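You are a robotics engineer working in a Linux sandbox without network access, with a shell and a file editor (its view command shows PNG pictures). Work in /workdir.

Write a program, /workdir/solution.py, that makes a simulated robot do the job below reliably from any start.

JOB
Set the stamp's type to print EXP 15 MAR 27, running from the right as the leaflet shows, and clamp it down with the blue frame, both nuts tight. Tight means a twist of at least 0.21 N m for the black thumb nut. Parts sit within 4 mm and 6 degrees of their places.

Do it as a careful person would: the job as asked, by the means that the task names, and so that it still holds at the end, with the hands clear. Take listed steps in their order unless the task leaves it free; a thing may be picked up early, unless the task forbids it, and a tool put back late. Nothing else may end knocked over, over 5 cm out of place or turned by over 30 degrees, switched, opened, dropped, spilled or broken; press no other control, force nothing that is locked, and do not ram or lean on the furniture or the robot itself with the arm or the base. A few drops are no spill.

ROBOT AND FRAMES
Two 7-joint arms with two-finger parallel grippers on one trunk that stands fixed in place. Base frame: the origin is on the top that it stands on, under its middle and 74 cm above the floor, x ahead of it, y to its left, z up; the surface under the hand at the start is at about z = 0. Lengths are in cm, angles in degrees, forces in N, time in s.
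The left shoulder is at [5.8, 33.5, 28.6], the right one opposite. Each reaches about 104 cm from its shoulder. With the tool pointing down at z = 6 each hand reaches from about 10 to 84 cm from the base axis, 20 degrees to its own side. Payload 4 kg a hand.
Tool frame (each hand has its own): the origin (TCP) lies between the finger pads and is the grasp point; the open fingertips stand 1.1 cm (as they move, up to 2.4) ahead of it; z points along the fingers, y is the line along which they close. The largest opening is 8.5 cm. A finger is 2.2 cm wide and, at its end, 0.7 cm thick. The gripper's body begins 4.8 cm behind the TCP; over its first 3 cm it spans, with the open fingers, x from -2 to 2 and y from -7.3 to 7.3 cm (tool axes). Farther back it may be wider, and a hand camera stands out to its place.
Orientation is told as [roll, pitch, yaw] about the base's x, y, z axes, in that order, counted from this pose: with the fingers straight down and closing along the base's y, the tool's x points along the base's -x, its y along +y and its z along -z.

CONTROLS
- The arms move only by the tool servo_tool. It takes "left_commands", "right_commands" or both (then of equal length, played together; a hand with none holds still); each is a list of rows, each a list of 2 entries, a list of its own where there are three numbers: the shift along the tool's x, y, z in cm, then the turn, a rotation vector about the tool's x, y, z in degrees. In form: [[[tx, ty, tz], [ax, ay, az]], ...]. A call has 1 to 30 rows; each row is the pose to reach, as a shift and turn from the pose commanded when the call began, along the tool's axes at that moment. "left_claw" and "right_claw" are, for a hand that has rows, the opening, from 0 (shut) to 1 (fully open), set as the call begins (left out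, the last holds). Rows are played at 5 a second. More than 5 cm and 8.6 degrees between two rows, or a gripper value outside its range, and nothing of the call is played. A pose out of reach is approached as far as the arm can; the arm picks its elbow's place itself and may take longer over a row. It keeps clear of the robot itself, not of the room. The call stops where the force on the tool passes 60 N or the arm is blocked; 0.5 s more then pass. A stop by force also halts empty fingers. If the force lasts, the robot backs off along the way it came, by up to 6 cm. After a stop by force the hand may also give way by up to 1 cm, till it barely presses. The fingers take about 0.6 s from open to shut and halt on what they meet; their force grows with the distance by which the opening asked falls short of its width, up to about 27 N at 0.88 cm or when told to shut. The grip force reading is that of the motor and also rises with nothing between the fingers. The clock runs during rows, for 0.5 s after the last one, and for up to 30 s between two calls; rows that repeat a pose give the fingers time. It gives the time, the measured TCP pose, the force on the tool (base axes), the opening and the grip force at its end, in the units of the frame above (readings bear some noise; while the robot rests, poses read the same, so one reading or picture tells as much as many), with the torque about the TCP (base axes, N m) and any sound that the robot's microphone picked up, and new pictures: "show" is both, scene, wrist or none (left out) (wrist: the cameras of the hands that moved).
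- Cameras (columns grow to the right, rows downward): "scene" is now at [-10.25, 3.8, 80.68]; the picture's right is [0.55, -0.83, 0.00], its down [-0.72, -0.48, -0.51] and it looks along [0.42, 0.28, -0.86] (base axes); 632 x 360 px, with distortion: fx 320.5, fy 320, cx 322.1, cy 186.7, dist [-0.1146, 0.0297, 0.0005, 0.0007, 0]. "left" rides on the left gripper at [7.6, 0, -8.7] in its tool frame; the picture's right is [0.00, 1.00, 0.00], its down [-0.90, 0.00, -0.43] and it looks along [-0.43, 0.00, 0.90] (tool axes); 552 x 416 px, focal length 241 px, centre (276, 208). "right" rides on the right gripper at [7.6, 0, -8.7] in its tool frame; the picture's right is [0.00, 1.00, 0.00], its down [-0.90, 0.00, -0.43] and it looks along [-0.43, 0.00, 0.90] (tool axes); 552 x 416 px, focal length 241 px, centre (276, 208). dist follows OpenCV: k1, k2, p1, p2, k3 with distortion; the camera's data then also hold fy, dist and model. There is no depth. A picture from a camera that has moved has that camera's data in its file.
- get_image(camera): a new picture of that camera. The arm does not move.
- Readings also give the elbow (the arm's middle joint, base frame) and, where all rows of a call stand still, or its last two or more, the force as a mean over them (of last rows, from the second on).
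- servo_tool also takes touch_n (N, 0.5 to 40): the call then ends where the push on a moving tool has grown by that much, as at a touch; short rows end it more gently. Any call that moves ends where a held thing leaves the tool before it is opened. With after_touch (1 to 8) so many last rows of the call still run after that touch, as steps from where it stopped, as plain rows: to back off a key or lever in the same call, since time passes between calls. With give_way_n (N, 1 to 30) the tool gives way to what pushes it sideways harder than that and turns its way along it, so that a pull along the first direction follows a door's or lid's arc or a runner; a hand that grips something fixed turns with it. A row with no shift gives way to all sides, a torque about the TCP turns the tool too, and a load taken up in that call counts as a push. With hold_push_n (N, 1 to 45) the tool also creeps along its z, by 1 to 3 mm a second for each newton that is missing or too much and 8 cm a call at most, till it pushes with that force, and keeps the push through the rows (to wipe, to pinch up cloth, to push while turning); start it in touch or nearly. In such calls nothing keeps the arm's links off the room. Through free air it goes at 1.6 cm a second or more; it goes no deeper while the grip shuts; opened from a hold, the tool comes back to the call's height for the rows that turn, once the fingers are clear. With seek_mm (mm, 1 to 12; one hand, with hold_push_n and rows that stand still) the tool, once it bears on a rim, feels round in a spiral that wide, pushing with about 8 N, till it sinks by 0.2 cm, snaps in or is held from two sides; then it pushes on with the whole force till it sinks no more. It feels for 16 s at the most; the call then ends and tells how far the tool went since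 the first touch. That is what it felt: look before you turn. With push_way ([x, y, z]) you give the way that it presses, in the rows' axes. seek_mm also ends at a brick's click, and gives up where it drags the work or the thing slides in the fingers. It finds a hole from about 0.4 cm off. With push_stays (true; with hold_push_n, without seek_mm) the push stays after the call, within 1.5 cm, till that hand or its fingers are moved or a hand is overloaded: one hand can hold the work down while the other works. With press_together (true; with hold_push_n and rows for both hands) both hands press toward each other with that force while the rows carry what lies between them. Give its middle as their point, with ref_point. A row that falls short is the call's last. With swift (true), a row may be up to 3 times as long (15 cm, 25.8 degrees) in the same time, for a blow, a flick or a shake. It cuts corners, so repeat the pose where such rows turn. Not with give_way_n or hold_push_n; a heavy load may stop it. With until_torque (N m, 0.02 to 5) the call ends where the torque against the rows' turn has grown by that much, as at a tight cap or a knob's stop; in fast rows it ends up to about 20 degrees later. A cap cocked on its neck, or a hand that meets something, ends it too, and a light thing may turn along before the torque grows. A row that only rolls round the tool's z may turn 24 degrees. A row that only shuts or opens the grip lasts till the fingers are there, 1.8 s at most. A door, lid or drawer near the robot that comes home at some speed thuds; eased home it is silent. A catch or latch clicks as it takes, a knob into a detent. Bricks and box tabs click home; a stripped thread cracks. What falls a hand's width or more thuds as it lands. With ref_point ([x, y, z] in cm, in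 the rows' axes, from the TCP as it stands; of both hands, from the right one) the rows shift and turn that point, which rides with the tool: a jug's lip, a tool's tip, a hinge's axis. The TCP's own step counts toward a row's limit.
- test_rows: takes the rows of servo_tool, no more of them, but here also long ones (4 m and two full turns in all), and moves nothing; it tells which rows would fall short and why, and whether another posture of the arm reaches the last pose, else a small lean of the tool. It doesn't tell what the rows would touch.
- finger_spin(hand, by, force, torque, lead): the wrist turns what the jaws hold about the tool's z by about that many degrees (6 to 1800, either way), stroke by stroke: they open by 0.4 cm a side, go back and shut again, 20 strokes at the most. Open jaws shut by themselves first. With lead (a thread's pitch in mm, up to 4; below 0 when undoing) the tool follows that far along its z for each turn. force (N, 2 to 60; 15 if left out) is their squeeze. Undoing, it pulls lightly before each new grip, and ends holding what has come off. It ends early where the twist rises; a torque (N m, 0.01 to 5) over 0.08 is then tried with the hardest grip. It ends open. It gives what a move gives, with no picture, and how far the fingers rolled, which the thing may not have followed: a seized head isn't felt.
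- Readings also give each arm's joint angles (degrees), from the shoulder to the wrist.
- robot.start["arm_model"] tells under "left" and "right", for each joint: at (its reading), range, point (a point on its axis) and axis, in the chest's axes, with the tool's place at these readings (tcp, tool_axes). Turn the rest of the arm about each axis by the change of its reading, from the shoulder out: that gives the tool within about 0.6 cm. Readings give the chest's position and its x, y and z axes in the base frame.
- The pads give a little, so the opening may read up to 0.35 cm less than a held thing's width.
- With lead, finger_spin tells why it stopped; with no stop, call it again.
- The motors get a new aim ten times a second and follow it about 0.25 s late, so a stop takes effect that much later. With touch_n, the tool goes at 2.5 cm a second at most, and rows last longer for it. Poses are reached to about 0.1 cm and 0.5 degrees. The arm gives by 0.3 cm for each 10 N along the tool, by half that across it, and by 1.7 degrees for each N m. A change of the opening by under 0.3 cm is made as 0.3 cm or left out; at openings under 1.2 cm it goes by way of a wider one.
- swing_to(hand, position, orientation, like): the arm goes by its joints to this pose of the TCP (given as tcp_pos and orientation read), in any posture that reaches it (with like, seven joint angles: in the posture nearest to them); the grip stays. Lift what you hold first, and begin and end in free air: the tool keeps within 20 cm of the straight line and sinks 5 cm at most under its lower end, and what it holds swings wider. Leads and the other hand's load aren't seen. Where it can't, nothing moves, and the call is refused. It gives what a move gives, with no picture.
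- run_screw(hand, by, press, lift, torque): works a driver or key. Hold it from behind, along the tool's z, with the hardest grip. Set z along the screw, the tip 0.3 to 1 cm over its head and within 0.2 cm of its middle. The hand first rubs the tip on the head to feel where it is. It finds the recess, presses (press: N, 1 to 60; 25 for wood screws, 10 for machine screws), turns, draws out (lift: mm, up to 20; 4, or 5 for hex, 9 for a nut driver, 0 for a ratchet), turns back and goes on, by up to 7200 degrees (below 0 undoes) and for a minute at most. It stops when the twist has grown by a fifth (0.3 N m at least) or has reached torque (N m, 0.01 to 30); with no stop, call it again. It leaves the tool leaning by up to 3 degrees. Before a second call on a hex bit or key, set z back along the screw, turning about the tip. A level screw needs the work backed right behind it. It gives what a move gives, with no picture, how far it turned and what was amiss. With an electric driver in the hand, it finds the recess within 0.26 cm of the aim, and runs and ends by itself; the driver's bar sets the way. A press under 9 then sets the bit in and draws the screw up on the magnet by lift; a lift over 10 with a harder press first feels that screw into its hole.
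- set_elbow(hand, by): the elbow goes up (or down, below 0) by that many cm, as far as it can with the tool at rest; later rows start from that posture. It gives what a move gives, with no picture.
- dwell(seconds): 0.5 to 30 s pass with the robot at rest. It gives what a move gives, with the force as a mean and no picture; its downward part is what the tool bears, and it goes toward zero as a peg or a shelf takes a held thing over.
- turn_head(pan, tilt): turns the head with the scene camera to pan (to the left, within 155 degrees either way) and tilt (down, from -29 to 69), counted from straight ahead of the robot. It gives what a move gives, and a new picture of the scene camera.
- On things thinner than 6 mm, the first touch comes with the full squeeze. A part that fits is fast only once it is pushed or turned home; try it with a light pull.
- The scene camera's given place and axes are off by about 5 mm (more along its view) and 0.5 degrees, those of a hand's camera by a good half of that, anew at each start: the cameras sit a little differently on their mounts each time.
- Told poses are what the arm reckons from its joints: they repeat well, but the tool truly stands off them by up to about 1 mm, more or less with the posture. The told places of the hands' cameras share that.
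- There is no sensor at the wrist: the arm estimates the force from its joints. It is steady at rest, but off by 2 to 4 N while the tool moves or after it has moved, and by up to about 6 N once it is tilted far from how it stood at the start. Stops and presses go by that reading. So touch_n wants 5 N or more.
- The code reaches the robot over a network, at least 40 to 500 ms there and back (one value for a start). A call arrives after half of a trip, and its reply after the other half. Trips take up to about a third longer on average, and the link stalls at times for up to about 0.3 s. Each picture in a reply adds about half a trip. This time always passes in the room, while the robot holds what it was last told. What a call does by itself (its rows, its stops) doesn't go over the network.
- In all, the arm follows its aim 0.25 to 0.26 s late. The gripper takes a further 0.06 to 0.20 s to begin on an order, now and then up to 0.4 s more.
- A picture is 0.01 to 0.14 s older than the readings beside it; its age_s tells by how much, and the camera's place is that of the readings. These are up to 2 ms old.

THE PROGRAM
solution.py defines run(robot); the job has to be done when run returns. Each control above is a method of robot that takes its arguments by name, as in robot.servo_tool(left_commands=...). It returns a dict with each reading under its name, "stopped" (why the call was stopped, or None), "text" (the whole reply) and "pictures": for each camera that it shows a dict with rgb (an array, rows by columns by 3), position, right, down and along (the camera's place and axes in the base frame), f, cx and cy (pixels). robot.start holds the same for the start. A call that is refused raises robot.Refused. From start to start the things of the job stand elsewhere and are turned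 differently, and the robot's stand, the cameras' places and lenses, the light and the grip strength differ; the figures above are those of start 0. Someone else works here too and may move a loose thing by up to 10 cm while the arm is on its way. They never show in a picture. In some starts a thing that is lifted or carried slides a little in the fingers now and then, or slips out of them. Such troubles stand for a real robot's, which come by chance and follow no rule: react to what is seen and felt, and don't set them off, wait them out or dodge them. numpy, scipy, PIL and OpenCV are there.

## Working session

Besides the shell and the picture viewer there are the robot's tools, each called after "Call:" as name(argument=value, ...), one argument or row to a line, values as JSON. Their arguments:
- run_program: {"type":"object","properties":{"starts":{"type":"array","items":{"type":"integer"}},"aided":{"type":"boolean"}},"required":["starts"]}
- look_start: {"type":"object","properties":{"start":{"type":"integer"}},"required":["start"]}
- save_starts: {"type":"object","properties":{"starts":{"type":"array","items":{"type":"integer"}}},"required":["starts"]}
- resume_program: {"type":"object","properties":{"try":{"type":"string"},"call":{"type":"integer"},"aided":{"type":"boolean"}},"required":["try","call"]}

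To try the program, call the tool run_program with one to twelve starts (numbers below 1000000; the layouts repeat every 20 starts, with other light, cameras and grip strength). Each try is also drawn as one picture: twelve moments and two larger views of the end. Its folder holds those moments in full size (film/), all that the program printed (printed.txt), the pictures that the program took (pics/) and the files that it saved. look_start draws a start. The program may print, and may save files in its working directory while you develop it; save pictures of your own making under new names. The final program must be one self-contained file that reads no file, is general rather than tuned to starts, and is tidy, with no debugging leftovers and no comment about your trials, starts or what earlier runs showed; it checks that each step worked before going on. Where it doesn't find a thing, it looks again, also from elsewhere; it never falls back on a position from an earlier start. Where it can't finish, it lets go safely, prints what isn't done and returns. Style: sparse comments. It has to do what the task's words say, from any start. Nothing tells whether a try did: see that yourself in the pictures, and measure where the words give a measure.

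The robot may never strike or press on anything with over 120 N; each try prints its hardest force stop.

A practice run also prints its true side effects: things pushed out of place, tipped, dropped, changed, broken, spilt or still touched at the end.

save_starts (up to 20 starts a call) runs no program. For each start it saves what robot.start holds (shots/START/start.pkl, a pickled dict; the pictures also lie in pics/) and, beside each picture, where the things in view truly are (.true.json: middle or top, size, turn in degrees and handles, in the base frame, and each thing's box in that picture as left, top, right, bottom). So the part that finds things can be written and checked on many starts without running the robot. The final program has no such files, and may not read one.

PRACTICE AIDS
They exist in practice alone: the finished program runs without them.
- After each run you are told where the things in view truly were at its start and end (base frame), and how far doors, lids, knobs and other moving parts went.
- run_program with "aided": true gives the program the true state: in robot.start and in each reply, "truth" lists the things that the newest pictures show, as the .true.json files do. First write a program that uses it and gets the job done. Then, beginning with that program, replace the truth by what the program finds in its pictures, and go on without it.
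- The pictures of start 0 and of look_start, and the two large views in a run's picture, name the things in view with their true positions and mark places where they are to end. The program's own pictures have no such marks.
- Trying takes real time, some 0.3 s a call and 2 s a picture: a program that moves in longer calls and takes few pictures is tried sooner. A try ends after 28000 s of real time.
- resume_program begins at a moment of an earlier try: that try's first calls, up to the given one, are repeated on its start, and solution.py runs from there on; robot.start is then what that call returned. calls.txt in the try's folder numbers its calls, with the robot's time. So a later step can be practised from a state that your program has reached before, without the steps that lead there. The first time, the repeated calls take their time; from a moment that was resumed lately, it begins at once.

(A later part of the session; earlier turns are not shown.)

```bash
    takes.sort(key=lambda take: take[0])
    options = [(cost + extra + effort(hand, goal @ grip.pose), Plan(hand, grip, goal, grip.width + room))
               for cost, hand, grip, room in takes[:max(30, 3000 // max(1, len(goals)))] for goal, extra in goals]
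    for cost, plan in sorted(options, key=lambda option: option[0]):
        if cost == np.inf:
            return
        way = plan.hand.between(lifted(part, plan.grip), lifted(part.at(plan.goal), plan.grip), np.linspace(0, 1, 7))
        load = apply(inv(plan.grip.pose), part.shape.edges.reshape(-1, 3))
        if (finger_room(plan.goal @ plan.grip.pose, plan.grip.width, things, 0.1) > 1
                and all(clearance(apply(T, load), things) > 0.3 for T in way)):
            yield plan
E
cat > d_bench.py <<'E'


# ---------------------------------------------------------------- knowing the table

def obstacle(solid):
    return Part(Shape([solid]), np.eye(4))


class Bench:
    """What is known of the things on the table, and the looks that keep it up to date."""

    def __init__(self, robot):
        self.robot = robot
        self.hands = [Hand(robot, 'left'), Hand(robot, 'right')]
        self.hand = None
        self.body = [obstacle(disc(7, 0, 80))] + [obstacle(disc(6, 0, 34) + hand.shoulder * [1, 1, 0]) for hand in self.hands]
        self.limits, self.trays, self.homes = [], {}, {}
        self.holder, self.fitted, self.loose = None, [], []
        self.clue = None

    def things(self, but=None):
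        known = [*self.trays.values(), self.holder, *self.fitted, *self.loose]
        return [thing for thing in known if thing is not None and thing is not but]

    def obstacles(self, but=None):
        return self.things(but) + self.body + self.limits

    def in_bounds(self, point):
        return 4 < point[0] < 60 and all(limit.distance(point[None] * [1, 1, 0])[0] > 0 for limit in self.limits + self.body)

    def hand_view(self, hand, reply):
        picture = reply['pictures'][hand.name]
        if hand.mount is None or (hand.mount_support < 0.78 and hand.opening > 8.4):
            mount, support = calibrated_mount(picture, inv(hand.pose) @ told_camera(picture))
            if support >= hand.mount_support:
                hand.mount, hand.mount_support = mount, support
        return View(picture, hand.pose @ hand.mount, hand.pose, hand.opening)

    def look(self):
        return self.hand_view(self.hand, self.hand.look())

    def overview(self, pan=0, down=66):
        for hand in self.hands:
            hand.park()
        picture = self.robot.turn_head(pan=pan, tilt=down)['pictures']['scene']
        return View(picture, told_camera(picture))

    def travel(self, hand, goal, opening):
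        """Takes the empty hand over everything to the goal."""
        for other in self.hands:
            if other is not hand:
                other.park()
        self.hand = hand
        way = [over(hand.aim, TRAVEL), goal]
        if hand.parked or not hand.can_follow(way):
            if not hand.parked:
                hand.move(raised(hand.aim, max(0.1, 20 - hand.aim[2, 3])))
            way = [goal]
            if not (hand.swing(raised(goal, max(0, 20 - goal[2, 3]))) and hand.can_follow(way)):
                return False
        return hand.move(*way, opening=opening)

    def view_of(self, point, distance=21.0, headings=range(0, 360, 30)):
        """A picture from a hand camera nearly above the point; None where neither hand gets there."""
        options = []
        for hand, heading, pitch, roll in product(self.hands, headings, (0, 10, -10, 20, -20, 32), (0, 12, -12, 24, -24)):
            T = shift(*point) @ turn(z=heading) @ turn(y=pitch) @ turn(x=roll) @ DOWN @ shift(0.2 * distance - 7.6, 0, 8.7 - distance)
            cost = hand.strain(T) + (abs(pitch - 5) + abs(roll)) / 5 + 3 * (hand is not self.hand)
            if cost < np.inf and T[2, 3] > TRAVEL:
                options.append((cost, hand, T))
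        tried = []
        for _, hand, T in sorted(options, key=lambda option: option[0]):
            if len(tried) < 5 and not like_any(hand, T, tried) and clearance(apply(T, hand_points(8.5)), self.obstacles()) > 0.9:
                if self.travel(hand, T, 8.5):
                    return self.look()
                tried.append((hand, T))
        return None

    def views_round(self, point, distance, headings):
        """Pictures of the point from up to three sides."""
        first = self.view_of(point, distance, headings)
        if first is None:
            return []
        views, hand, middle = [first], self.hand, self.hand.aim
        for side in (1, -1):
            for ahead, aside in ((4, 6), (0, 6), (-3, 5), (4, 3), (-4, 2)):
                T = middle @ shift(ahead, side * aside)
                T = raised(T, max(0, TRAVEL - T[2, 3]))
                free = hand.strain(T) < np.inf and clearance(apply(T, hand_points(8.5)), self.obstacles()) > 0.9
                if free and hand.can_follow([T]) and hand.move(T):
                    views.append(self.look())
                    break
        return views

    def chart(self, view):
        """Takes the trays, and the leaflet as a thing to keep off, from an overview."""
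        blobs = [blob for blob in view.blobs(('brown', 'blue', 'brass'), 1.0, 150)
                 if 10 < blob.centre[0] < 42 and abs(blob.centre[1]) < 60 and blob.width > 9 and blob.length < 34]
        if len(blobs) < 2:
            return False
        blobs = sorted(blobs, key=lambda blob: -blob.area)[:2]
        type_tray, clamp_tray = sorted(blobs, key=lambda blob: blob.length / blob.width)
        lane = np.stack(np.broadcast_arrays(np.arange(-10, 10.0), np.array([[2.5], [-2.5]]), 2.3), axis=2)
        left, right = view.sample(view.layers['blue'], apply(clamp_tray.pose, lane)).sum(axis=1)
        self.trays = {'brass': Part(TYPE_TRAY, type_tray.pose), 'blue': Part(CLAMP_TRAY, clamp_tray.pose @ turn(z=180 * (right > left)))}
        low, high = sorted(blob.centre[1] for blob in blobs)
        front = max(blob.outline[:, 0].max() for blob in blobs)
        prints = [blob.outline for blob in view.blobs(('red', 'blue'), 1.0, 0.5)
                  if front < blob.centre[0] < 75 and low - 15 < blob.centre[1] < high + 10]
        (x, y0, _), (_, y1, _) = (np.vstack(prints).min(axis=0), np.vstack(prints).max(axis=0)) if prints else ((46, low, 0), (0, high, 0))
        self.limits = [obstacle(np.r_[box(x - 4.5, 80, y0 - 6, y1 + 6, -1, 0), box(x + 12, 80, y0 - 6, y1 + 6, 27, 28)]),
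                       obstacle(box(61, 99, -99, 99, -1, 99)),
                       obstacle(box(-99, 99, high + 29, 99, -1, 99)), obstacle(box(-99, 99, -99, low - 29, -1, 99))]
        return True

    def survey(self):
        for hand in self.hands:
            self.hand_view(hand, self.robot.start)
        for pan, down in ((0, 66), (0, 58), (25, 62), (-25, 62)):
            view = self.overview(pan, down)
            if self.chart(view):
                return self.find_holder(view)
        raise Failed("the two trays aren't to be seen")

    def measure_tray(self, view, material):
        tray = self.trays[material]
        if view.overlooks(tray.centre, 4):
            fits = [fit_edges([view], tray.at(tray.pose @ turn(z=yaw)), (2, 2, 0.01, 0.01, 0.01, 5), (22, 14, 8, 5, 3, 2))
                    for yaw in ((0, 90) if tray.shape is TYPE_TRAY else (0,))]
            tray, support = max(fits, key=lambda fit: fit[1])
            note('tray', material, tray.centre, bearing(tray.pose[:, 0]), support)
            if support > 0.3:
                self.trays[material] = tray

    def shift_holder(self, holder):
        for part in self.fitted:
            part.pose = holder.pose @ inv(self.holder.pose) @ part.pose
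        self.holder = holder

    def measure_holder(self, view, held=()):
        """Takes the holder's exact pose from the view; tells whether it was near where it stood."""
        fits = [fit_edges([view], self.holder, (0.3, 0.3, 0.08, 0.01, 0.01, 1.5), reaches, [*self.fitted, *held])
                for reaches in ((2.5, 2, 1.5), (6, 4, 3, 2, 1.5))]
        holder, support = max(fits, key=lambda fit: fit[1])
        note('holder', holder.pose[:3, 3], bearing(holder.pose[:, 0]), support)
        if support > 0.45:
            self.shift_holder(holder.at(raised(holder.pose, 0)))
        return support > 0.45

    def find_holder(self, overview):
        strips = [blob for blob in overview.blobs(('red',), 1.2, 0.8) if self.in_bounds(blob.centre) and blob.length < 15]
        strips.sort(key=lambda blob: -blob.length)
        first, second = (tray.centre for tray in self.trays.values())
        places = [blob.centre for blob in strips[:2]] + [first + (second - first) * share for share in (0.5, 0.7, 0.3)]
        for place in places * 2:
            view = self.view_of(place, 23.0)
            for strip in view.blobs(('red',), 1.2, 1.5) if view else ():
                if not self.in_bounds(strip.centre):
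                    continue
                fits = []
                for yaw, along, across in product((0, 180), np.array([0, -1, 1]) * (12 - strip.length) / 2, (2.4, 2.9)):
                    holder = Part(HOLDER, strip.pose @ turn(z=yaw) @ shift(along, across))
                    inside = [part.at(holder.pose @ inv(self.holder.pose) @ part.pose) for part in self.fitted]
                    fits.append(fit_edges([view], holder, (1, 1, 0.08, 0.01, 0.01, 4), (8, 5, 3, 2, 1.5), inside))
                holder, support = max(fits, key=lambda fit: fit[1])
                note('found holder', holder.pose[:3, 3], bearing(holder.pose[:, 0]), sorted(round(fit[1], 2) for fit in fits))
                if support > 0.55:
                    return self.shift_holder(holder)
        raise Failed("the type holder isn't to be found")

    def confirm(self, view, part, spread=LEVEL):
        """The part as the view shows it near its pose; None if it isn't there."""
        others = self.things(but=part)
        spread = np.multiply(spread, [1] * 5 + [0.001 if part.shape is NUT else 1])
        patches = [Patch(view, part.shape.material, part.centre, part.shape.radius + 1.2, others)]
        fits = [settle([view], patches, start, spread, others) for start in (part, fit_outline(patches, part, spread))]
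        seen, merit = max(fits, key=lambda fit: fit[1])
        note('confirm', part.name, seen.name, seen.centre, seen.centre - part.centre, angle(seen.pose, part.pose), merit)
        return seen if merit > 0.7 and np.linalg.norm(seen.centre - part.centre) < 1.2 else None

    def admit(self, part):
        if part.shape in (FRAME, NUT):
            part.name = 'frame' if part.shape is FRAME else 'nut'
        if part.shape is FRAME and tilt(part.pose) > 90:
            part.pose = part.pose @ shift(z=0.5) @ turn(x=180)
        if part.shape is NUT and 1 < tilt(part.pose) < 179:
            part.pose = part.pose @ turn(z=bearing(part.pose[2, :2]))
        self.loose = [known for known in self.loose if known.name != part.name or part.name in (None, 'nut')] + [part]
        if part.name and tilt(part.pose) < 5:
            self.homes.setdefault(part.name, part.pose)

    def take_stock(self, view, material):
        """Checks the known parts of this material that the view shows, and adds the others."""
        shapes = SHAPES[material]
        for part in [part for part in self.loose if part.shape in shapes and view.overlooks(part.centre, 2)]:
            seen = self.confirm(view, part)
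            self.loose.remove(part)
            if seen and seen.name == part.name:
                self.loose.append(seen)
        tried, doubtful = [], []
        least, most = (15, 150) if material == 'blue' else (1.2, 40)
        for _ in range(16):
            known = [thing for thing in self.things() if thing.shape in shapes]
            blobs = [blob for blob in view.blobs((material,), 1.8, least, known)
                     if blob.area < most and blob.width > 0.8 and self.in_bounds(blob.centre) and view.overlooks(blob.centre, 1.2)
                     and all(np.linalg.norm(blob.centre - point) > 0.6 for point in tried)]
            if not blobs:
                break
            blob = min(blobs, key=lambda blob: np.linalg.norm(blob.centre - view.eye))
            tried.append(blob.centre)
            part, merit = recognise([view], shapes, blob.centre, self.things())
            note('blob', blob.centre, blob.area, part and (part.name, part.centre, bearing(part.pose[:, 0]), tilt(part.pose)), merit)
            if merit > 0.96 and tilt(part.pose) < 1 and (part.name or material != 'brass'):
                self.admit(part)
            elif merit > 0.5:
                doubtful.append((merit, blob))
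        return [blob for _, blob in sorted(doubtful, key=lambda item: -item[0])]

    def inspect(self, blob, material):
        """Takes a part's pose, however it lies, from several close views."""
        if any(thing.shape.material == material and thing.distance(blob.centre[None])[0] < 0.1 for thing in self.things()):
            return
        across = bearing(blob.pose[:, 1]) + np.array([0, 25, -25, 180, 155, 205])
        views = self.views_round(blob.centre, *((23.0, across) if material == 'blue' else (18.0, range(0, 360, 30))))
        part, merit = recognise(views, SHAPES[material], blob.centre, self.things())
        note('inspect', len(views), part and (part.name, part.centre, bearing(part.pose[:, 0]), tilt(part.pose)), merit)
        if merit > 0.62:
            self.admit(part)

    def places_to_look(self, material):
        """Points to look at for a missing part, the likeliest first, with the headings to look with."""
        anyhow = range(0, 360, 30)
        if self.clue is not None:
            clue, self.clue = self.clue, None
            yield np.r_[clue[:2], 2], anyhow
        tray = self.trays['brass' if material == 'brass' else 'blue']
        across = bearing(tray.pose[:, 1]) + np.array([0, 180, 20, -20, 160, 200])
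        for offset in (0, 5, -5):
            yield apply(tray.pose, [offset, 0, 2]), anyhow if material == 'brass' else across
        known = [thing for thing in self.things() if thing.shape.material == material]
        blobs = [blob for blob in self.overview().blobs((material,), 1.5, 1.0, known) if self.in_bounds(blob.centre)]
        for blob in sorted(blobs, key=lambda blob: abs(np.log(blob.area / (60 if material == 'blue' else 6))))[:5]:
            yield blob.centre, anyhow
        low, high = sorted(tray.centre[1] for tray in self.trays.values())
        for x, y in product((28, 17, 37), np.arange(low - 8, high + 16, 16)):
            yield np.array([x, y, 2.0]), anyhow

    def search(self, place, headings, material):
        view = self.view_of(place, 22.0, headings)
        if view is None:
            return []
        for tray in self.trays:
            self.measure_tray(view, tray)
        if material == 'black' and not any(thing.shape is FRAME for thing in self.fitted):
            self.take_stock(view, 'blue')
        return self.take_stock(view, material)

    def known(self, material, name):
        """The loose part of that name, or else one that might be it."""
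        parts = [part for part in self.loose if part.shape.material == material and part.name in (name, None)]
        return min(parts, key=lambda part: (part.name is None, tilt(part.pose) > 5, part.centre[0]), default=None)

    def find(self, material, name):
        places = self.places_to_look(material)
        while self.clue is not None or not self.known(material, name):
            place = next(places, None)
            if place is None:
                raise Failed("it isn't to be found")
            for blob in self.search(*place, material)[:3]:
                if material == 'brass' or not self.known(material, name):
                    self.inspect(blob, material)
        return self.known(material, name)


def like_any(hand, T, tried):
    return any(hand is other and angle(T, pose) < 10 and gap(T, pose) < 4 for other, pose in tried)
E
cat > e_job.py <<'E'


# ---------------------------------------------------------------- the job

LINE = [('EXP', WORD), ('blank', BLANK), ('1', DIGIT), ('5', DIGIT), ('MAR', WORD), ('2', DIGIT), ('7', DIGIT)]
TWIST = 0.35  # N m; the reading is rough, so this stays well over the 0.21 that makes a nut tight


def scatter(*radii):
    """Offsets to try, from the aim outward."""
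    return [(0, 0)] + [(r * np.cos(a), r * np.sin(a)) for k, r in enumerate(radii, 1)
                       for a in np.linspace(0, 2 * np.pi, 4 * k, endpoint=False)]


class Job(Bench):
    def __init__(self, robot):
        super().__init__(robot)
        self.held = self.grip = None  # the held part keeps the pose that it was taken from

    def reach_for(self, part, ways):
        """Hovers over the part with the first plan that the arm can follow."""
        tried = []
        for plan in ways:
            hand, take, put = plan.hand, part.pose @ plan.grip.pose, plan.goal @ plan.grip.pose
            if like_any(hand, take, tried):
                continue
            note('plan', part.name, hand.name, 'lean', tilt(take @ DOWN), tilt(put @ DOWN), 'width', plan.grip.width, plan.opening, 'cost', plan.grip.cost)
            route = [take, lifted(part, plan.grip), lifted(part.at(plan.goal), plan.grip), put]
            if self.travel(hand, over(take, max(TRAVEL, take[2, 3] + 3)), plan.opening) and hand.can_follow(route):
                return plan
            tried.append((hand, take))
            if len(tried) > 6:
                break
        return None

    def take(self, part, plan):
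        hand, seen = plan.hand, self.confirm(self.look(), part)
        self.loose.remove(part)
        self.clue = part.centre
        if seen is None:
            raise Mishap
        if seen.name != part.name or gap(seen.pose, part.pose) > 0.6 or angle(seen.pose, part.pose) > 12:
            self.admit(seen)
            self.clue = None
            raise Mishap
        take = seen.pose @ plan.grip.pose
        near, last = over(take, take[2, 3] + 2.6), over(take, take[2, 3] + 0.5)
        if not (hand.move(near, speed=8) and hand.trim(near)) or hand.feel(last, force=8, speed=2.5):
            raise Mishap
        hand.trim(last)
        if hand.feel(take, force=8, speed=1.5) and gap(hand.pose, take) > 0.3:
            raise Mishap
        at = hand.pose
        hand.grip(0)
        note('gripped', hand.opening, plan.grip.width, (inv(take) @ at)[:3, 3])
        if not -0.55 < hand.opening - plan.grip.width < 0.65:
            hand.grip(plan.opening)
            raise Mishap
        along, _, deep = (inv(take) @ at)[:3, 3]
        self.held, self.grip = seen, plan.grip._replace(pose=plan.grip.pose @ shift(along, 0, deep), width=hand.opening)
        self.carry(lifted(seen, self.grip), speed=8)

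    def check_hold(self):
        if self.hand.opening < self.grip.width - 0.5 or 'left the tool' in (self.hand.stopped or ''):
            note('SLIP', self.held.name, self.in_hand().centre)
            self.clue, self.held = self.in_hand().centre, None
            raise Mishap

    def in_hand(self):
        return self.held.at(self.hand.pose @ inv(self.grip.pose))

    def carry(self, *poses, speed=15.0):
        arrived = self.hand.move(*poses, speed=speed)
        self.check_hold()
        if not arrived:
            raise Mishap

    def lower(self, goal, start, force=8.0):
        """Lowers the held part from that height over the goal till it bears; tells how high it then still is."""
        hand, end = self.hand, goal @ self.grip.pose
        self.carry(raised(end, start), speed=8)
        hand.trim(raised(end, start))
        self.check_hold()
        if start < 2 or not hand.feel(raised(end, 1.6), force, speed=2.0):
            hand.feel(raised(end, 0.03), force, speed=1.0)
        self.check_hold()
        note('lowered', self.held.name, (inv(goal) @ self.in_hand().pose)[:3, 3], hand.force)
        return hand.pose[2, 3] - end[2, 3]

    def let_go(self):
        """Opens the fingers and lifts them off; gives the part as it was left."""
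        part, self.held = self.in_hand(), None
        self.hand.grip(self.grip.width + 1.6)
        self.hand.move(over(self.hand.aim, max(TRAVEL + 0.5, self.hand.aim[2, 3] + 3)), speed=8)
        self.clue = part.centre
        return part

    def set_down(self, goal):
        start = self.in_hand()
        self.carry(lifted(start, self.grip), lifted(start.at(goal), self.grip))
        self.lower(goal, 2.5)
        part = self.let_go()
        seen = self.confirm(self.look(), part.at(goal))
        if seen is None:
            return False
        self.admit(seen)
        self.clue = None
        return True

    def withdraw(self):
        """Puts a held part back where it came from, and lifts the hand clear."""
        try:
            if self.held:
                self.set_down(self.held.pose)
        except Mishap:
            if self.held:
                self.hand.feel(raised(self.hand.aim, -self.in_hand().centre[2]), force=8, speed=2.0)
                self.let_go()
        if self.hand and not self.hand.parked and self.hand.aim[2, 3] < TRAVEL:
            self.hand.move(over(self.hand.aim, TRAVEL + 0.5), speed=8)

    def free_spots(self, part):
        """Roomy spots on the bare table, each with a cost."""
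        low, high = sorted(tray.centre[1] for tray in self.trays.values())
        grid = np.array([(x, y, 0.5) for x in range(14, 40, 2) for y in np.arange(low, high, 2)])
        room = np.min([thing.distance(grid) for thing in self.obstacles(but=part)], axis=0)
        costs = 2 * np.maximum(0, 7 - room) + 0.05 * np.linalg.norm(grid - part.centre, axis=1) + 0.15 * np.abs(grid[:, 1])
        spots = []
        for k in np.argsort(costs):
            if room[k] > 3 and len(spots) < 10 and all(np.linalg.norm(grid[k] - spot) > 5 for spot, _ in spots):
                spots.append((grid[k] * [1, 1, 0], costs[k]))
        return spots

    def restaging_plans(self, part):
        """Ways to bring the part to a free spot: upright if that can be done in one go, else on its side."""
        shape, things, spots = part.shape, self.obstacles(but=part), self.free_spots(part)
        halfway = [rest @ turn(z=yaw) for rest in shape.rests[1:] if tilt(rest) < 150 for yaw in (0, 180)]
        for margin in (0.1, -0.15):
            for attitude in shape.rests[:1] + (halfway if tilt(part.pose) > 45 else []):
                goals = [(shape.standing(turn(z=yaw) @ attitude, spot), cost) for spot, cost in spots for yaw in range(0, 360, 30)]
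                goals = [goal for goal in goals if clearance(apply(raised(goal[0], 0.5), shape.edges.reshape(-1, 3)), things) > 0.45]
                yield from plans(self.hands, self.hand, part, turning_grips(part, attitude, things, margin), goals, things, margin)

    def deliver(self, shape, name, goals, finish):
        """Finds the part and takes it till `finish` succeeds with it, setting it up anew where it lies badly."""
        for _ in range(12):
            part = self.find(shape.material, name)
            try:
                plan = None
                if part.name == name and tilt(part.pose) < (30 if shape is FRAME else 8):
                    ways = plans(self.hands, self.hand, part, top_grips(shape), [(goal, 0) for goal in goals()], self.obstacles(but=part))
                    plan = self.reach_for(part, ways)
                if plan:
                    self.take(part, plan)
                    if finish(plan.goal):
                        self.clue = None
                        return
                elif plan := self.reach_for(part, self.restaging_plans(part)):
                    self.take(part, plan)
                    self.set_down(plan.goal)
                else:
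                    self.loose.remove(part)
                    self.clue = part.centre
            except Mishap:
                note('mishap')
            self.withdraw()
            if self.fitted and self.clue is not None:
                self.check_holder()
        raise Failed('it went wrong too often')

    def check_holder(self):
        """Looks at the holder from above, and finds it anew if it has been moved."""
        view = self.view_of(self.holder.centre, 21.0)
        if view is None or not self.measure_holder(view):
            self.find_holder(self.overview())
            view = self.look()
        return view

    def bring_over(self, goal, aside=0.0):
        """Carries the held part over its goal and measures the holder there; gives the goal as it then is."""
        local = inv(self.holder.pose) @ goal
        self.carry(lifted(self.held.at(self.holder.pose @ shift(y=aside) @ local), self.grip))
        view = self.look()
        self.check_hold()
        if not self.measure_holder(view, [self.in_hand()]):
            self.withdraw()
            self.check_holder()
            raise Mishap
        return self.holder.pose @ local, view

    def off_by(self, goal, x, y):
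        return shift(*(self.holder.pose[:3, :3] @ [x, y, 0])) @ goal

    def set_type(self, name, shape):
        width = shape.size[0]
        edge = SLOT_END - sum(part.shape.size[0] for part in self.fitted)
        place = shift(edge - width / 2, 0, SLOT_FLOOR)
        play = min(0.35, (edge - width + SLOT_END) / 2)

        def insert(goal):
            goal, _ = self.bring_over(goal)
            for k, (x, y) in enumerate([(0, 0), (0, 0.12), (0, -0.12), (-0.12, 0), (0.1, 0), (-0.1, 0.22), (-0.1, -0.22), (-0.25, 0)]):
                if self.lower(self.off_by(goal, x, y), 3.3 if k == 0 or height > 1.8 else 1.9) < 0.7:
                    break
                height = self.in_hand().pose[2, 3] - SLOT_FLOOR
                self.carry(raised(self.hand.aim, 0.6), speed=8)
            else:
                return False
            self.hand.feel(self.off_by(raised(self.hand.aim, 0.05), play - x + 0.05, 0), force=6, speed=0.6)
            self.let_go()
            view = self.look()
            part = Part(shape, self.holder.pose @ place, name)
            self.measure_holder(view, [part])
            seen = self.confirm(view, part.at(self.holder.pose @ place))
            if seen is None or seen.name != name or gap(seen.pose, part.pose) > 0.45 or angle(seen.pose, part.pose) > 8:
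                return False
            self.fitted.append(part.at(self.holder.pose @ place))
            return True

        if shape is BLANK and (blank := self.find('brass', name)).name == name:
            if sum(part.pose[:3, 0] @ blank.pose[:3, 0] for part in self.loose if part.shape in GLYPHS) < 0:
                blank.pose = blank.pose @ turn(z=180)
        self.deliver(shape, name, lambda: [self.holder.pose @ shift(x=-play) @ place], insert)

    def lay_frame(self):
        def lay(goal):
            side = -np.sign(apply(inv(self.holder.pose), self.hand.pose[:3, 3])[1]) or 1
            goal, view = self.bring_over(goal, -6.0 * side)
            frame, support = fit_edges([view], self.in_hand(), (0.3, 0.1, 0.4, 2, 3, 0.5), (8, 5, 3, 2, 1.5))
            note('frame in hand', (inv(self.in_hand().pose) @ frame.pose)[:3, 3], rotvec(inv(self.in_hand().pose) @ frame.pose), support)
            if support > 0.5:
                self.grip = self.grip._replace(pose=inv(frame.pose) @ self.hand.pose)
            self.carry(lifted(self.held.at(goal), self.grip))
            for x, y in scatter(0.15):
                if self.lower(self.off_by(goal, x, y), 2.1) < 0.45:
                    break
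                self.carry(raised(self.hand.aim, 0.6), speed=8)
            else:
                return False
            self.let_go()
            self.fitted.append(Part(FRAME, self.holder.pose @ shift(z=FRAME_SEAT), 'frame'))
            if not self.frame_seated(self.check_holder()):
                self.fitted.pop()
                return False
            return True

        self.deliver(FRAME, 'frame', lambda: [self.holder.pose @ shift(z=FRAME_SEAT + 0.6) @ turn(z=yaw) for yaw in (0, 180)], lay)

    def frame_seated(self, view):
        frame = self.fitted[len(LINE)]
        seen, support = fit_edges([view], frame, (0.3, 0.3, 0.5, 2, 4, 1), (6, 4, 3, 2, 1.5), self.things(but=frame))
        ends = np.array([(-STUD, 0, 0), (STUD, 0, 0)])
        note('frame seat', apply(inv(frame.pose) @ seen.pose, ends) - ends, support)
        return support > 0.45 and np.abs(apply(inv(frame.pose) @ seen.pose, ends) - ends).max() < 0.4

    def nut_height(self, view, x):
        """How high the nut on this stud stands; None if there is none."""
        others = [thing for thing in self.things() if thing.shape is not NUT]
        nuts = [Part(NUT, self.holder.pose @ shift(x, 0, z)) for z in (NUT_SEAT, THREAD_START, STUD_TOP - 0.2)]
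        patches = [Patch(view, 'black', nuts[1].centre, 3.0, others)]
        nut, merit = max((settle([view], patches, nut, (0.05, 0.05, 0.4, 0.01, 0.01, 0.01), others) for nut in nuts), key=lambda fit: fit[1])
        note('nut height', (inv(self.holder.pose) @ nut.pose)[:3, 3], merit)
        return (inv(self.holder.pose) @ nut.pose)[2, 3] if merit > 0.65 else None

    def start_nut(self, x):
        def put_on(goal):
            goal, _ = self.bring_over(goal)
            for offset in scatter(0.13, 0.26):
                if self.lower(self.off_by(goal, *offset), 1.6, force=7.0) < 0.6:
                    break
                self.carry(raised(self.hand.aim, 0.5), speed=8)
            else:
                return False
            nut = self.let_go()
            view = self.look()
            self.measure_holder(view, [nut])
            height = self.nut_height(view, x)
            if height is None or height > THREAD_START + 0.5:
                return False
            self.fitted.append(Part(NUT, self.holder.pose @ shift(x, 0, THREAD_START), 'nut'))
            return True

        self.deliver(NUT, 'nut', lambda: [self.holder.pose @ shift(x, 0, THREAD_START) @ turn(z=yaw) for yaw in range(0, 360, 30)], put_on)

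    def straddle_nut(self, x):
        """Hovers over the nut on this stud, with the tool along it, and tells how high the nut stands."""
        for _ in range(2):
            options = []
            for hand, yaw in product(self.hands, range(0, 360, 30)):
                T = self.holder.pose @ shift(x, 0, TRAVEL + 0.5) @ turn(z=yaw) @ DOWN
                if clearance(apply(raised(T, -3.3), hand_points(4.2)), self.body + self.limits) > 0.5:
                    options.append((effort(hand, raised(T, -3.3)) + 3 * (hand is not self.hand), hand, T))
            for cost, hand, T in sorted(options, key=lambda option: option[0])[:8]:
                if cost < np.inf and self.travel(hand, T, 4.2) and hand.can_follow([raised(T, -3.4)]):
                    view = self.look()
                    if self.measure_holder(view):
                        return self.nut_height(view, x)
                    break
            self.check_holder()
        raise Failed('no hand gets over the nut')

    def spin(self, degrees, torque):
        """Turns the nut between the fingers on; tells whether the twist rose to that torque."""
        hand = self.hand
        hand.read(self.robot.finger_spin(hand=hand.name, by=degrees, force=15, torque=torque, lead=1.0))
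        hand.aim = hand.pose
        return 'twist' in (hand.stopped or '')

    def tighten(self, x):
        twisted = False
        for _ in range(6):
            height = self.straddle_nut(x)
            if height is None:
                raise Failed("the nut isn't on its stud")
            if twisted and height < NUT_SEAT + 0.3:
                return
            hand, twisted = self.hand, False
            for _ in range(4):
                at = shift(*apply(self.holder.pose, [x, 0, max(height, NUT_SEAT + 0.15) + 0.4 + tip_length(2.75)]))
                at = at @ turn(z=bearing(hand.pose[:3, 0])) @ DOWN
                if hand.feel(at, force=10, speed=2.5) and gap(hand.pose, at) > 0.5:
                    break
                hand.trim(at)
                if self.spin(1800, 0.2):
                    twisted = any([self.spin(60, TWIST) for _ in range(2)])
                    break
                if hand.stopped:
                    break
                height = max(NUT_SEAT, height - 0.22)
            hand.move(raised(hand.aim, TRAVEL + 0.5 - hand.aim[2, 3]), speed=8)
        raise Failed("the nut doesn't come down tight")

    def restore_spares(self):
        """Stands spare type that was knocked about back in its place."""
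        for name, home in list(self.homes.items()):
            shape = next((shape for shape in GLYPHS if name in GLYPHS[shape]), None)
            if shape is None or (name, shape) in LINE:
                continue
            part = self.known('brass', name)
            if part is None or part.name != name or gap(part.pose, home) > 3.5 or angle(part.pose, home) > 22:
                self.deliver(shape, name, lambda: [home], self.set_down)

    def check_stamp(self):
        view = self.check_holder()
        if not self.frame_seated(view):
            raise Failed("the frame doesn't lie flat")
        for part in self.fitted[:len(LINE)]:
            seen, sure = read([view], part)
            note('read', part.name, seen.name, sure)

    def steps(self):
        yield 'finding the things', self.survey
        for name, shape in LINE:
            yield 'setting the type ' + name, partial(self.set_type, name, shape)
        yield 'laying the frame on', self.lay_frame
        for side, x in (('right', STUD), ('left', -STUD)):
            yield f'putting the {side} nut on', partial(self.start_nut, x)
            yield f'tightening the {side} nut', partial(self.tighten, x)
        yield 'checking the stamp', self.check_stamp
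        yield 'tidying the spare type', self.restore_spares


def run(robot):
    job = Job(robot)
    steps = list(job.steps())
    try:
        while steps:
            note('STEP', steps[0][0])
            steps[0][1]()
            steps.pop(0)
        print('Done: the type is set for EXP 15 MAR 27 and clamped, both nuts tight.')
    except (Failed, robot.Refused) as reason:
        print(f'Stopped at {steps[0][0]}: {reason}. Not done: ' + ', '.join(label for label, _ in steps) + '.')
        job.withdraw()
    for hand in job.hands:
        hand.park()
E
sed -i 's/from functools import lru_cache/from functools import lru_cache, partial/' a_core.py
cat > dbg.py <<'E'


import pickle as _pickle, time as _time, traceback as _tb
_S = dict(truth={}, views=[], n=0, t0=_time.time())
def _fmt(a):
    if isinstance(a, (tuple, list)): return '(' + ' '.join(map(_fmt, a)) + ')'
    if isinstance(a, np.ndarray): return '[' + ' '.join('%.2f' % v for v in a.ravel()) + ']'
    if isinstance(a, (float, np.floating)): return '%.2f' % a
    return str(a)
def _say(*a):
    with open('log.txt', 'a') as f: print(*a, file=f)
def note(*a):
    _say('  *', *map(_fmt, a))


class _Log:
    def __init__(self, robot):
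        self._r = robot; self.upd(robot.start)
    def upd(self, o):
        K = _S['truth']
        for t in o.get('truth', []):
            k = t['name']
            if 'nut' in k:
                c = sorted([n for n in ('nut0', 'nut1') if n in K], key=lambda n: np.linalg.norm(np.subtract(K[n]['centre'], t['centre'])))
                d = [np.linalg.norm(np.subtract(K[n]['centre'], t['centre'])) for n in c]
                k = c[0] if c and d[0] < 1 else 'nut%d' % len(c) if len(c) < 2 else _S.get('nutmov', c[0]) if K[_S.get('nutmov', c[0])]['centre'][2] != 3.8 else [n for n in c if n != _S.get('nutmov')][0]
                if c and d[0] >= 1 and len(c) == 2: _S['nutmov'] = k
            if k not in K or K[k]['centre'] != t['centre'] or abs(K[k]['yaw'] - t['yaw']) > .5 or K[k]['tilt'] != t['tilt']:
                _say('  T', k, t['centre'], t['yaw'], t['tilt'])
            K[k] = t
    def __getattr__(self, name):
        f = getattr(self._r, name)
        if name in ('start', 'Refused'): return f
        def call(**kw):
            _S['n'] += 1; n = _S['n']
            try:
                o = f(**kw)
            except self._r.Refused as e:
                _say('#%d %s REFUSED %s' % (n, name, e)); raise
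            h = kw.get('hand') or ('left' if 'left_commands' in kw else 'right' if 'right_commands' in kw else None)
            if name == 'test_rows':
                if 'would fall short' in o['text']: _say('#%d test %s %s' % (n, h, o['text'][:300].replace('\n', ' ')))
            elif h:
                extra = ' '.join('%s=%s' % (k[-5:], np.round(v, 2)) for k, v in kw.items() if k.endswith('claw') or k in ('touch_n', 'by', 'torque'))
                _say('#%d %.0fs %s %s %s %s F%s o%.2f J%s E%s %s %s %s %s' % (n, o['clock'], name[:5], h[0], o[h + '_tcp_pos'], o[h + '_orientation'], o[h + '_contact_force'], o[h + '_opening'],
                      [round(q) for q in o[h + '_joint angles']], [round(q) for q in o[h + '_elbow']], extra, 'LOOK%d' % len(_S['views']) if kw.get('show') else '', (o['stopped'] or '')[:90],
                      [l for l in o['text'].split('\n') if not l.startswith(('left joints', 'right joints', 'left_', 'right_', 'clock', 'chest', 'head', 'stopped', 'pictures', 'saved'))] or ''))
            else:
                _say('#%d %s %s' % (n, name, kw))
            self.upd(o)
            return o
        return call

_init = View.__init__
def _vinit(self, picture, camera, tool=None, opening=None):
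    _init(self, picture, camera, tool, opening)
    if tool is not None or 'dist' in picture:
        p = {k: v for k, v in picture.items() if k != 'rgb'}
        job = _S.get('job')
        names = {id(v): k for k, v in globals().items() if isinstance(v, Shape)}
        p.update(png=cv2.imencode('.png', picture['rgb'])[1], C=camera, pose=tool, opening=opening, truth=dict(_S['truth']), call=_S['n'],
                 things=[(names[id(t.shape)], t.pose.copy(), t.name) for t in job.things()], held=job.held and (names[id(job.held.shape)], job.in_hand().pose, job.held.name))
        _S['views'].append(p)
View.__init__ = _vinit
_jinit = Job.__init__
def _ji(self, robot):
    _jinit(self, robot); _S['job'] = self
Job.__init__ = _ji
_run = run
def run(robot):
    try:
        _run(_Log(robot))
    except Exception:
        print(_tb.format_exc()[-1200:]); _say(_tb.format_exc())
    _say('cpu %.0f real %.0f' % (_time.process_time(), _time.time() - _S['t0']))
    _pickle.dump(_S['views'], open('views.pkl', 'wb'))
E
cat > build.py <<'E'
import sys,re
s=''.join(open('/workdir/dev/%s.py'%f).read() for f in('a_core','b_see','b2_read','c_plan','d_bench','e_job'))
if 'final' in sys.argv:
    s=''.join(l for l in s.splitlines(True) if not re.match(r'\s*note\(',l))
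else:
    s+=open('/workdir/dev/dbg.py').read()
    for f in sys.argv[1:]: s+=open('/workdir/dev/%s.py'%f).read()
open('/workdir/solution.py','w').write(s); compile(s,'solution.py','exec'); print(len(s.splitlines()),'lines')
E
sed -i "s/for f in ('a_core','b_see','b2_read'):/def note(*a): print(*a)\nfor f in ('a_core','b_see','b2_read','c_plan','d_bench','e_job'):/" lib.py
python build.py; python -m pyflakes ../solution.py 2>&1 | head; df -h /workdir | tail -1; du -sh ../runs
```

```text
1668 lines
python3.13: No module named pyflakes
/dev/vda        252G  2.0G   80G   3% /
495M	../runs
```

```bash
cd /workdir; ls; ls dev; ls runs | tail -5; wc -l dev/*.py solution.py; cat dev/build.py; cat dev/dbg.py
```

```text
dev
pics
runs
shots
solution.py
start0
t2.py
tr.py
a_core.py
b2_read.py
b_see.py
base.py
build.py
c_aided.py
c_plan.py
d_bench.py
d_collect.py
dat.py
dbg.py
e1.py
e2.py
e3.py
e4.py
e5.py
e6.py
e7.py
e_job.py
fit0.py
g1.pkl
g1.py
g2.py
g3.py
lib.py
mont.py
res.py
t1.py
t10.py
t11.py
t12.py
t13.py
t2.py
t3.py
t4.py
t5.py
t6.py
t7.py
t8.py
t9.py
vis.py
w1.py
015_start24
015_start27
015_start33
015_start35
015_start36
   241 dev/a_core.py
   161 dev/b2_read.py
   420 dev/b_see.py
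    43 dev/base.py
     8 dev/build.py
    83 dev/c_aided.py
   118 dev/c_plan.py
   276 dev/d_bench.py
    73 dev/d_collect.py
    24 dev/dat.py
    76 dev/dbg.py
    21 dev/e1.py
    23 dev/e2.py
    23 dev/e3.py
    20 dev/e4.py
    13 dev/e5.py
    23 dev/e6.py
    17 dev/e7.py
   376 dev/e_job.py
    97 dev/fit0.py
    17 dev/g1.py
    18 dev/g2.py
    18 dev/g3.py
    37 dev/lib.py
    14 dev/mont.py
     7 dev/res.py
    13 dev/t1.py
    11 dev/t10.py
    10 dev/t11.py
    15 dev/t12.py
    13 dev/t13.py
    51 dev/t2.py
    20 dev/t3.py
    20 dev/t4.py
    27 dev/t5.py
    19 dev/t6.py
    23 dev/t7.py
    12 dev/t8.py
    14 dev/t9.py
    22 dev/vis.py
    20 dev/w1.py
  1668 solution.py
  4205 total
import sys,re
s=''.join(open('/workdir/dev/%s.py'%f).read() for f in('a_core','b_see','b2_read','c_plan','d_bench','e_job'))
if 'final' in sys.argv:
    s=''.join(l for l in s.splitlines(True) if not re.match(r'\s*note\(',l))
else:
    s+=open('/workdir/dev/dbg.py').read()
    for f in sys.argv[1:]: s+=open('/workdir/dev/%s.py'%f).read()
open('/workdir/solution.py','w').write(s); compile(s,'solution.py','exec'); print(len(s.splitlines()),'lines')


import pickle as _pickle, time as _time, traceback as _tb
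_S = dict(truth={}, views=[], n=0, t0=_time.time())
def _fmt(a):
    if isinstance(a, (tuple, list)): return '(' + ' '.join(map(_fmt, a)) + ')'
    if isinstance(a, np.ndarray): return '[' + ' '.join('%.2f' % v for v in a.ravel()) + ']'
    if isinstance(a, (float, np.floating)): return '%.2f' % a
    return str(a)
def _say(*a):
    with open('log.txt', 'a') as f: print(*a, file=f)
def note(*a):
    _say('  *', *map(_fmt, a))


class _Log:
    def __init__(self, robot):
        self._r = robot; self.upd(robot.start)
    def upd(self, o):
        K = _S['truth']
        for t in o.get('truth', []):
            k = t['name']
            if 'nut' in k:
                c = sorted([n for n in ('nut0', 'nut1') if n in K], key=lambda n: np.linalg.norm(np.subtract(K[n]['centre'], t['centre'])))
                d = [np.linalg.norm(np.subtract(K[n]['centre'], t['centre'])) for n in c]
                k = c[0] if c and d[0] < 1 else 'nut%d' % len(c) if len(c) < 2 else _S.get('nutmov', c[0]) if K[_S.get('nutmov', c[0])]['centre'][2] != 3.8 else [n for n in c if n != _S.get('nutmov')][0]
                if c and d[0] >= 1 and len(c) == 2: _S['nutmov'] = k
            if k not in K or K[k]['centre'] != t['centre'] or abs(K[k]['yaw'] - t['yaw']) > .5 or K[k]['tilt'] != t['tilt']:
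                _say('  T', k, t['centre'], t['yaw'], t['tilt'])
            K[k] = t
    def __getattr__(self, name):
        f = getattr(self._r, name)
        if name in ('start', 'Refused'): return f
        def call(**kw):
            _S['n'] += 1; n = _S['n']
            try:
                o = f(**kw)
            except self._r.Refused as e:
                _say('#%d %s REFUSED %s' % (n, name, e)); raise
            h = kw.get('hand') or ('left' if 'left_commands' in kw else 'right' if 'right_commands' in kw else None)
            if name == 'test_rows':
                if 'would fall short' in o['text']: _say('#%d test %s %s' % (n, h, o['text'][:300].replace('\n', ' ')))
            elif h:
                extra = ' '.join('%s=%s' % (k[-5:], np.round(v, 2)) for k, v in kw.items() if k.endswith('claw') or k in ('touch_n', 'by', 'torque'))
                _say('#%d %.0fs %s %s %s %s F%s o%.2f J%s E%s %s %s %s %s' % (n, o['clock'], name[:5], h[0], o[h + '_tcp_pos'], o[h + '_orientation'], o[h + '_contact_force'], o[h + '_opening'],
                      [round(q) for q in o[h + '_joint angles']], [round(q) for q in o[h + '_elbow']], extra, 'LOOK%d' % len(_S['views']) if kw.get('show') else '', (o['stopped'] or '')[:90],
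                      [l for l in o['text'].split('\n') if not l.startswith(('left joints', 'right joints', 'left_', 'right_', 'clock', 'chest', 'head', 'stopped', 'pictures', 'saved'))] or ''))
            else:
                _say('#%d %s %s' % (n, name, kw))
            self.upd(o)
            return o
        return call

_init = View.__init__
def _vinit(self, picture, camera, tool=None, opening=None):
    _init(self, picture, camera, tool, opening)
    if tool is not None or 'dist' in picture:
        p = {k: v for k, v in picture.items() if k != 'rgb'}
        job = _S.get('job')
        names = {id(v): k for k, v in globals().items() if isinstance(v, Shape)}
        p.update(png=cv2.imencode('.png', picture['rgb'])[1], C=camera, pose=tool, opening=opening, truth=dict(_S['truth']), call=_S['n'],
                 things=[(names[id(t.shape)], t.pose.copy(), t.name) for t in job.things()], held=job.held and (names[id(job.held.shape)], job.in_hand().pose, job.held.name))
        _S['views'].append(p)
View.__init__ = _vinit
_jinit = Job.__init__
def _ji(self, robot):
    _jinit(self, robot); _S['job'] = self
Job.__init__ = _ji
_run = run
def run(robot):
    try:
        _run(_Log(robot))
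    except Exception:
        print(_tb.format_exc()[-1200:]); _say(_tb.format_exc())
    _say('cpu %.0f real %.0f' % (_time.process_time(), _time.time() - _S['t0']))
    _pickle.dump(_S['views'], open('views.pkl', 'wb'))
```

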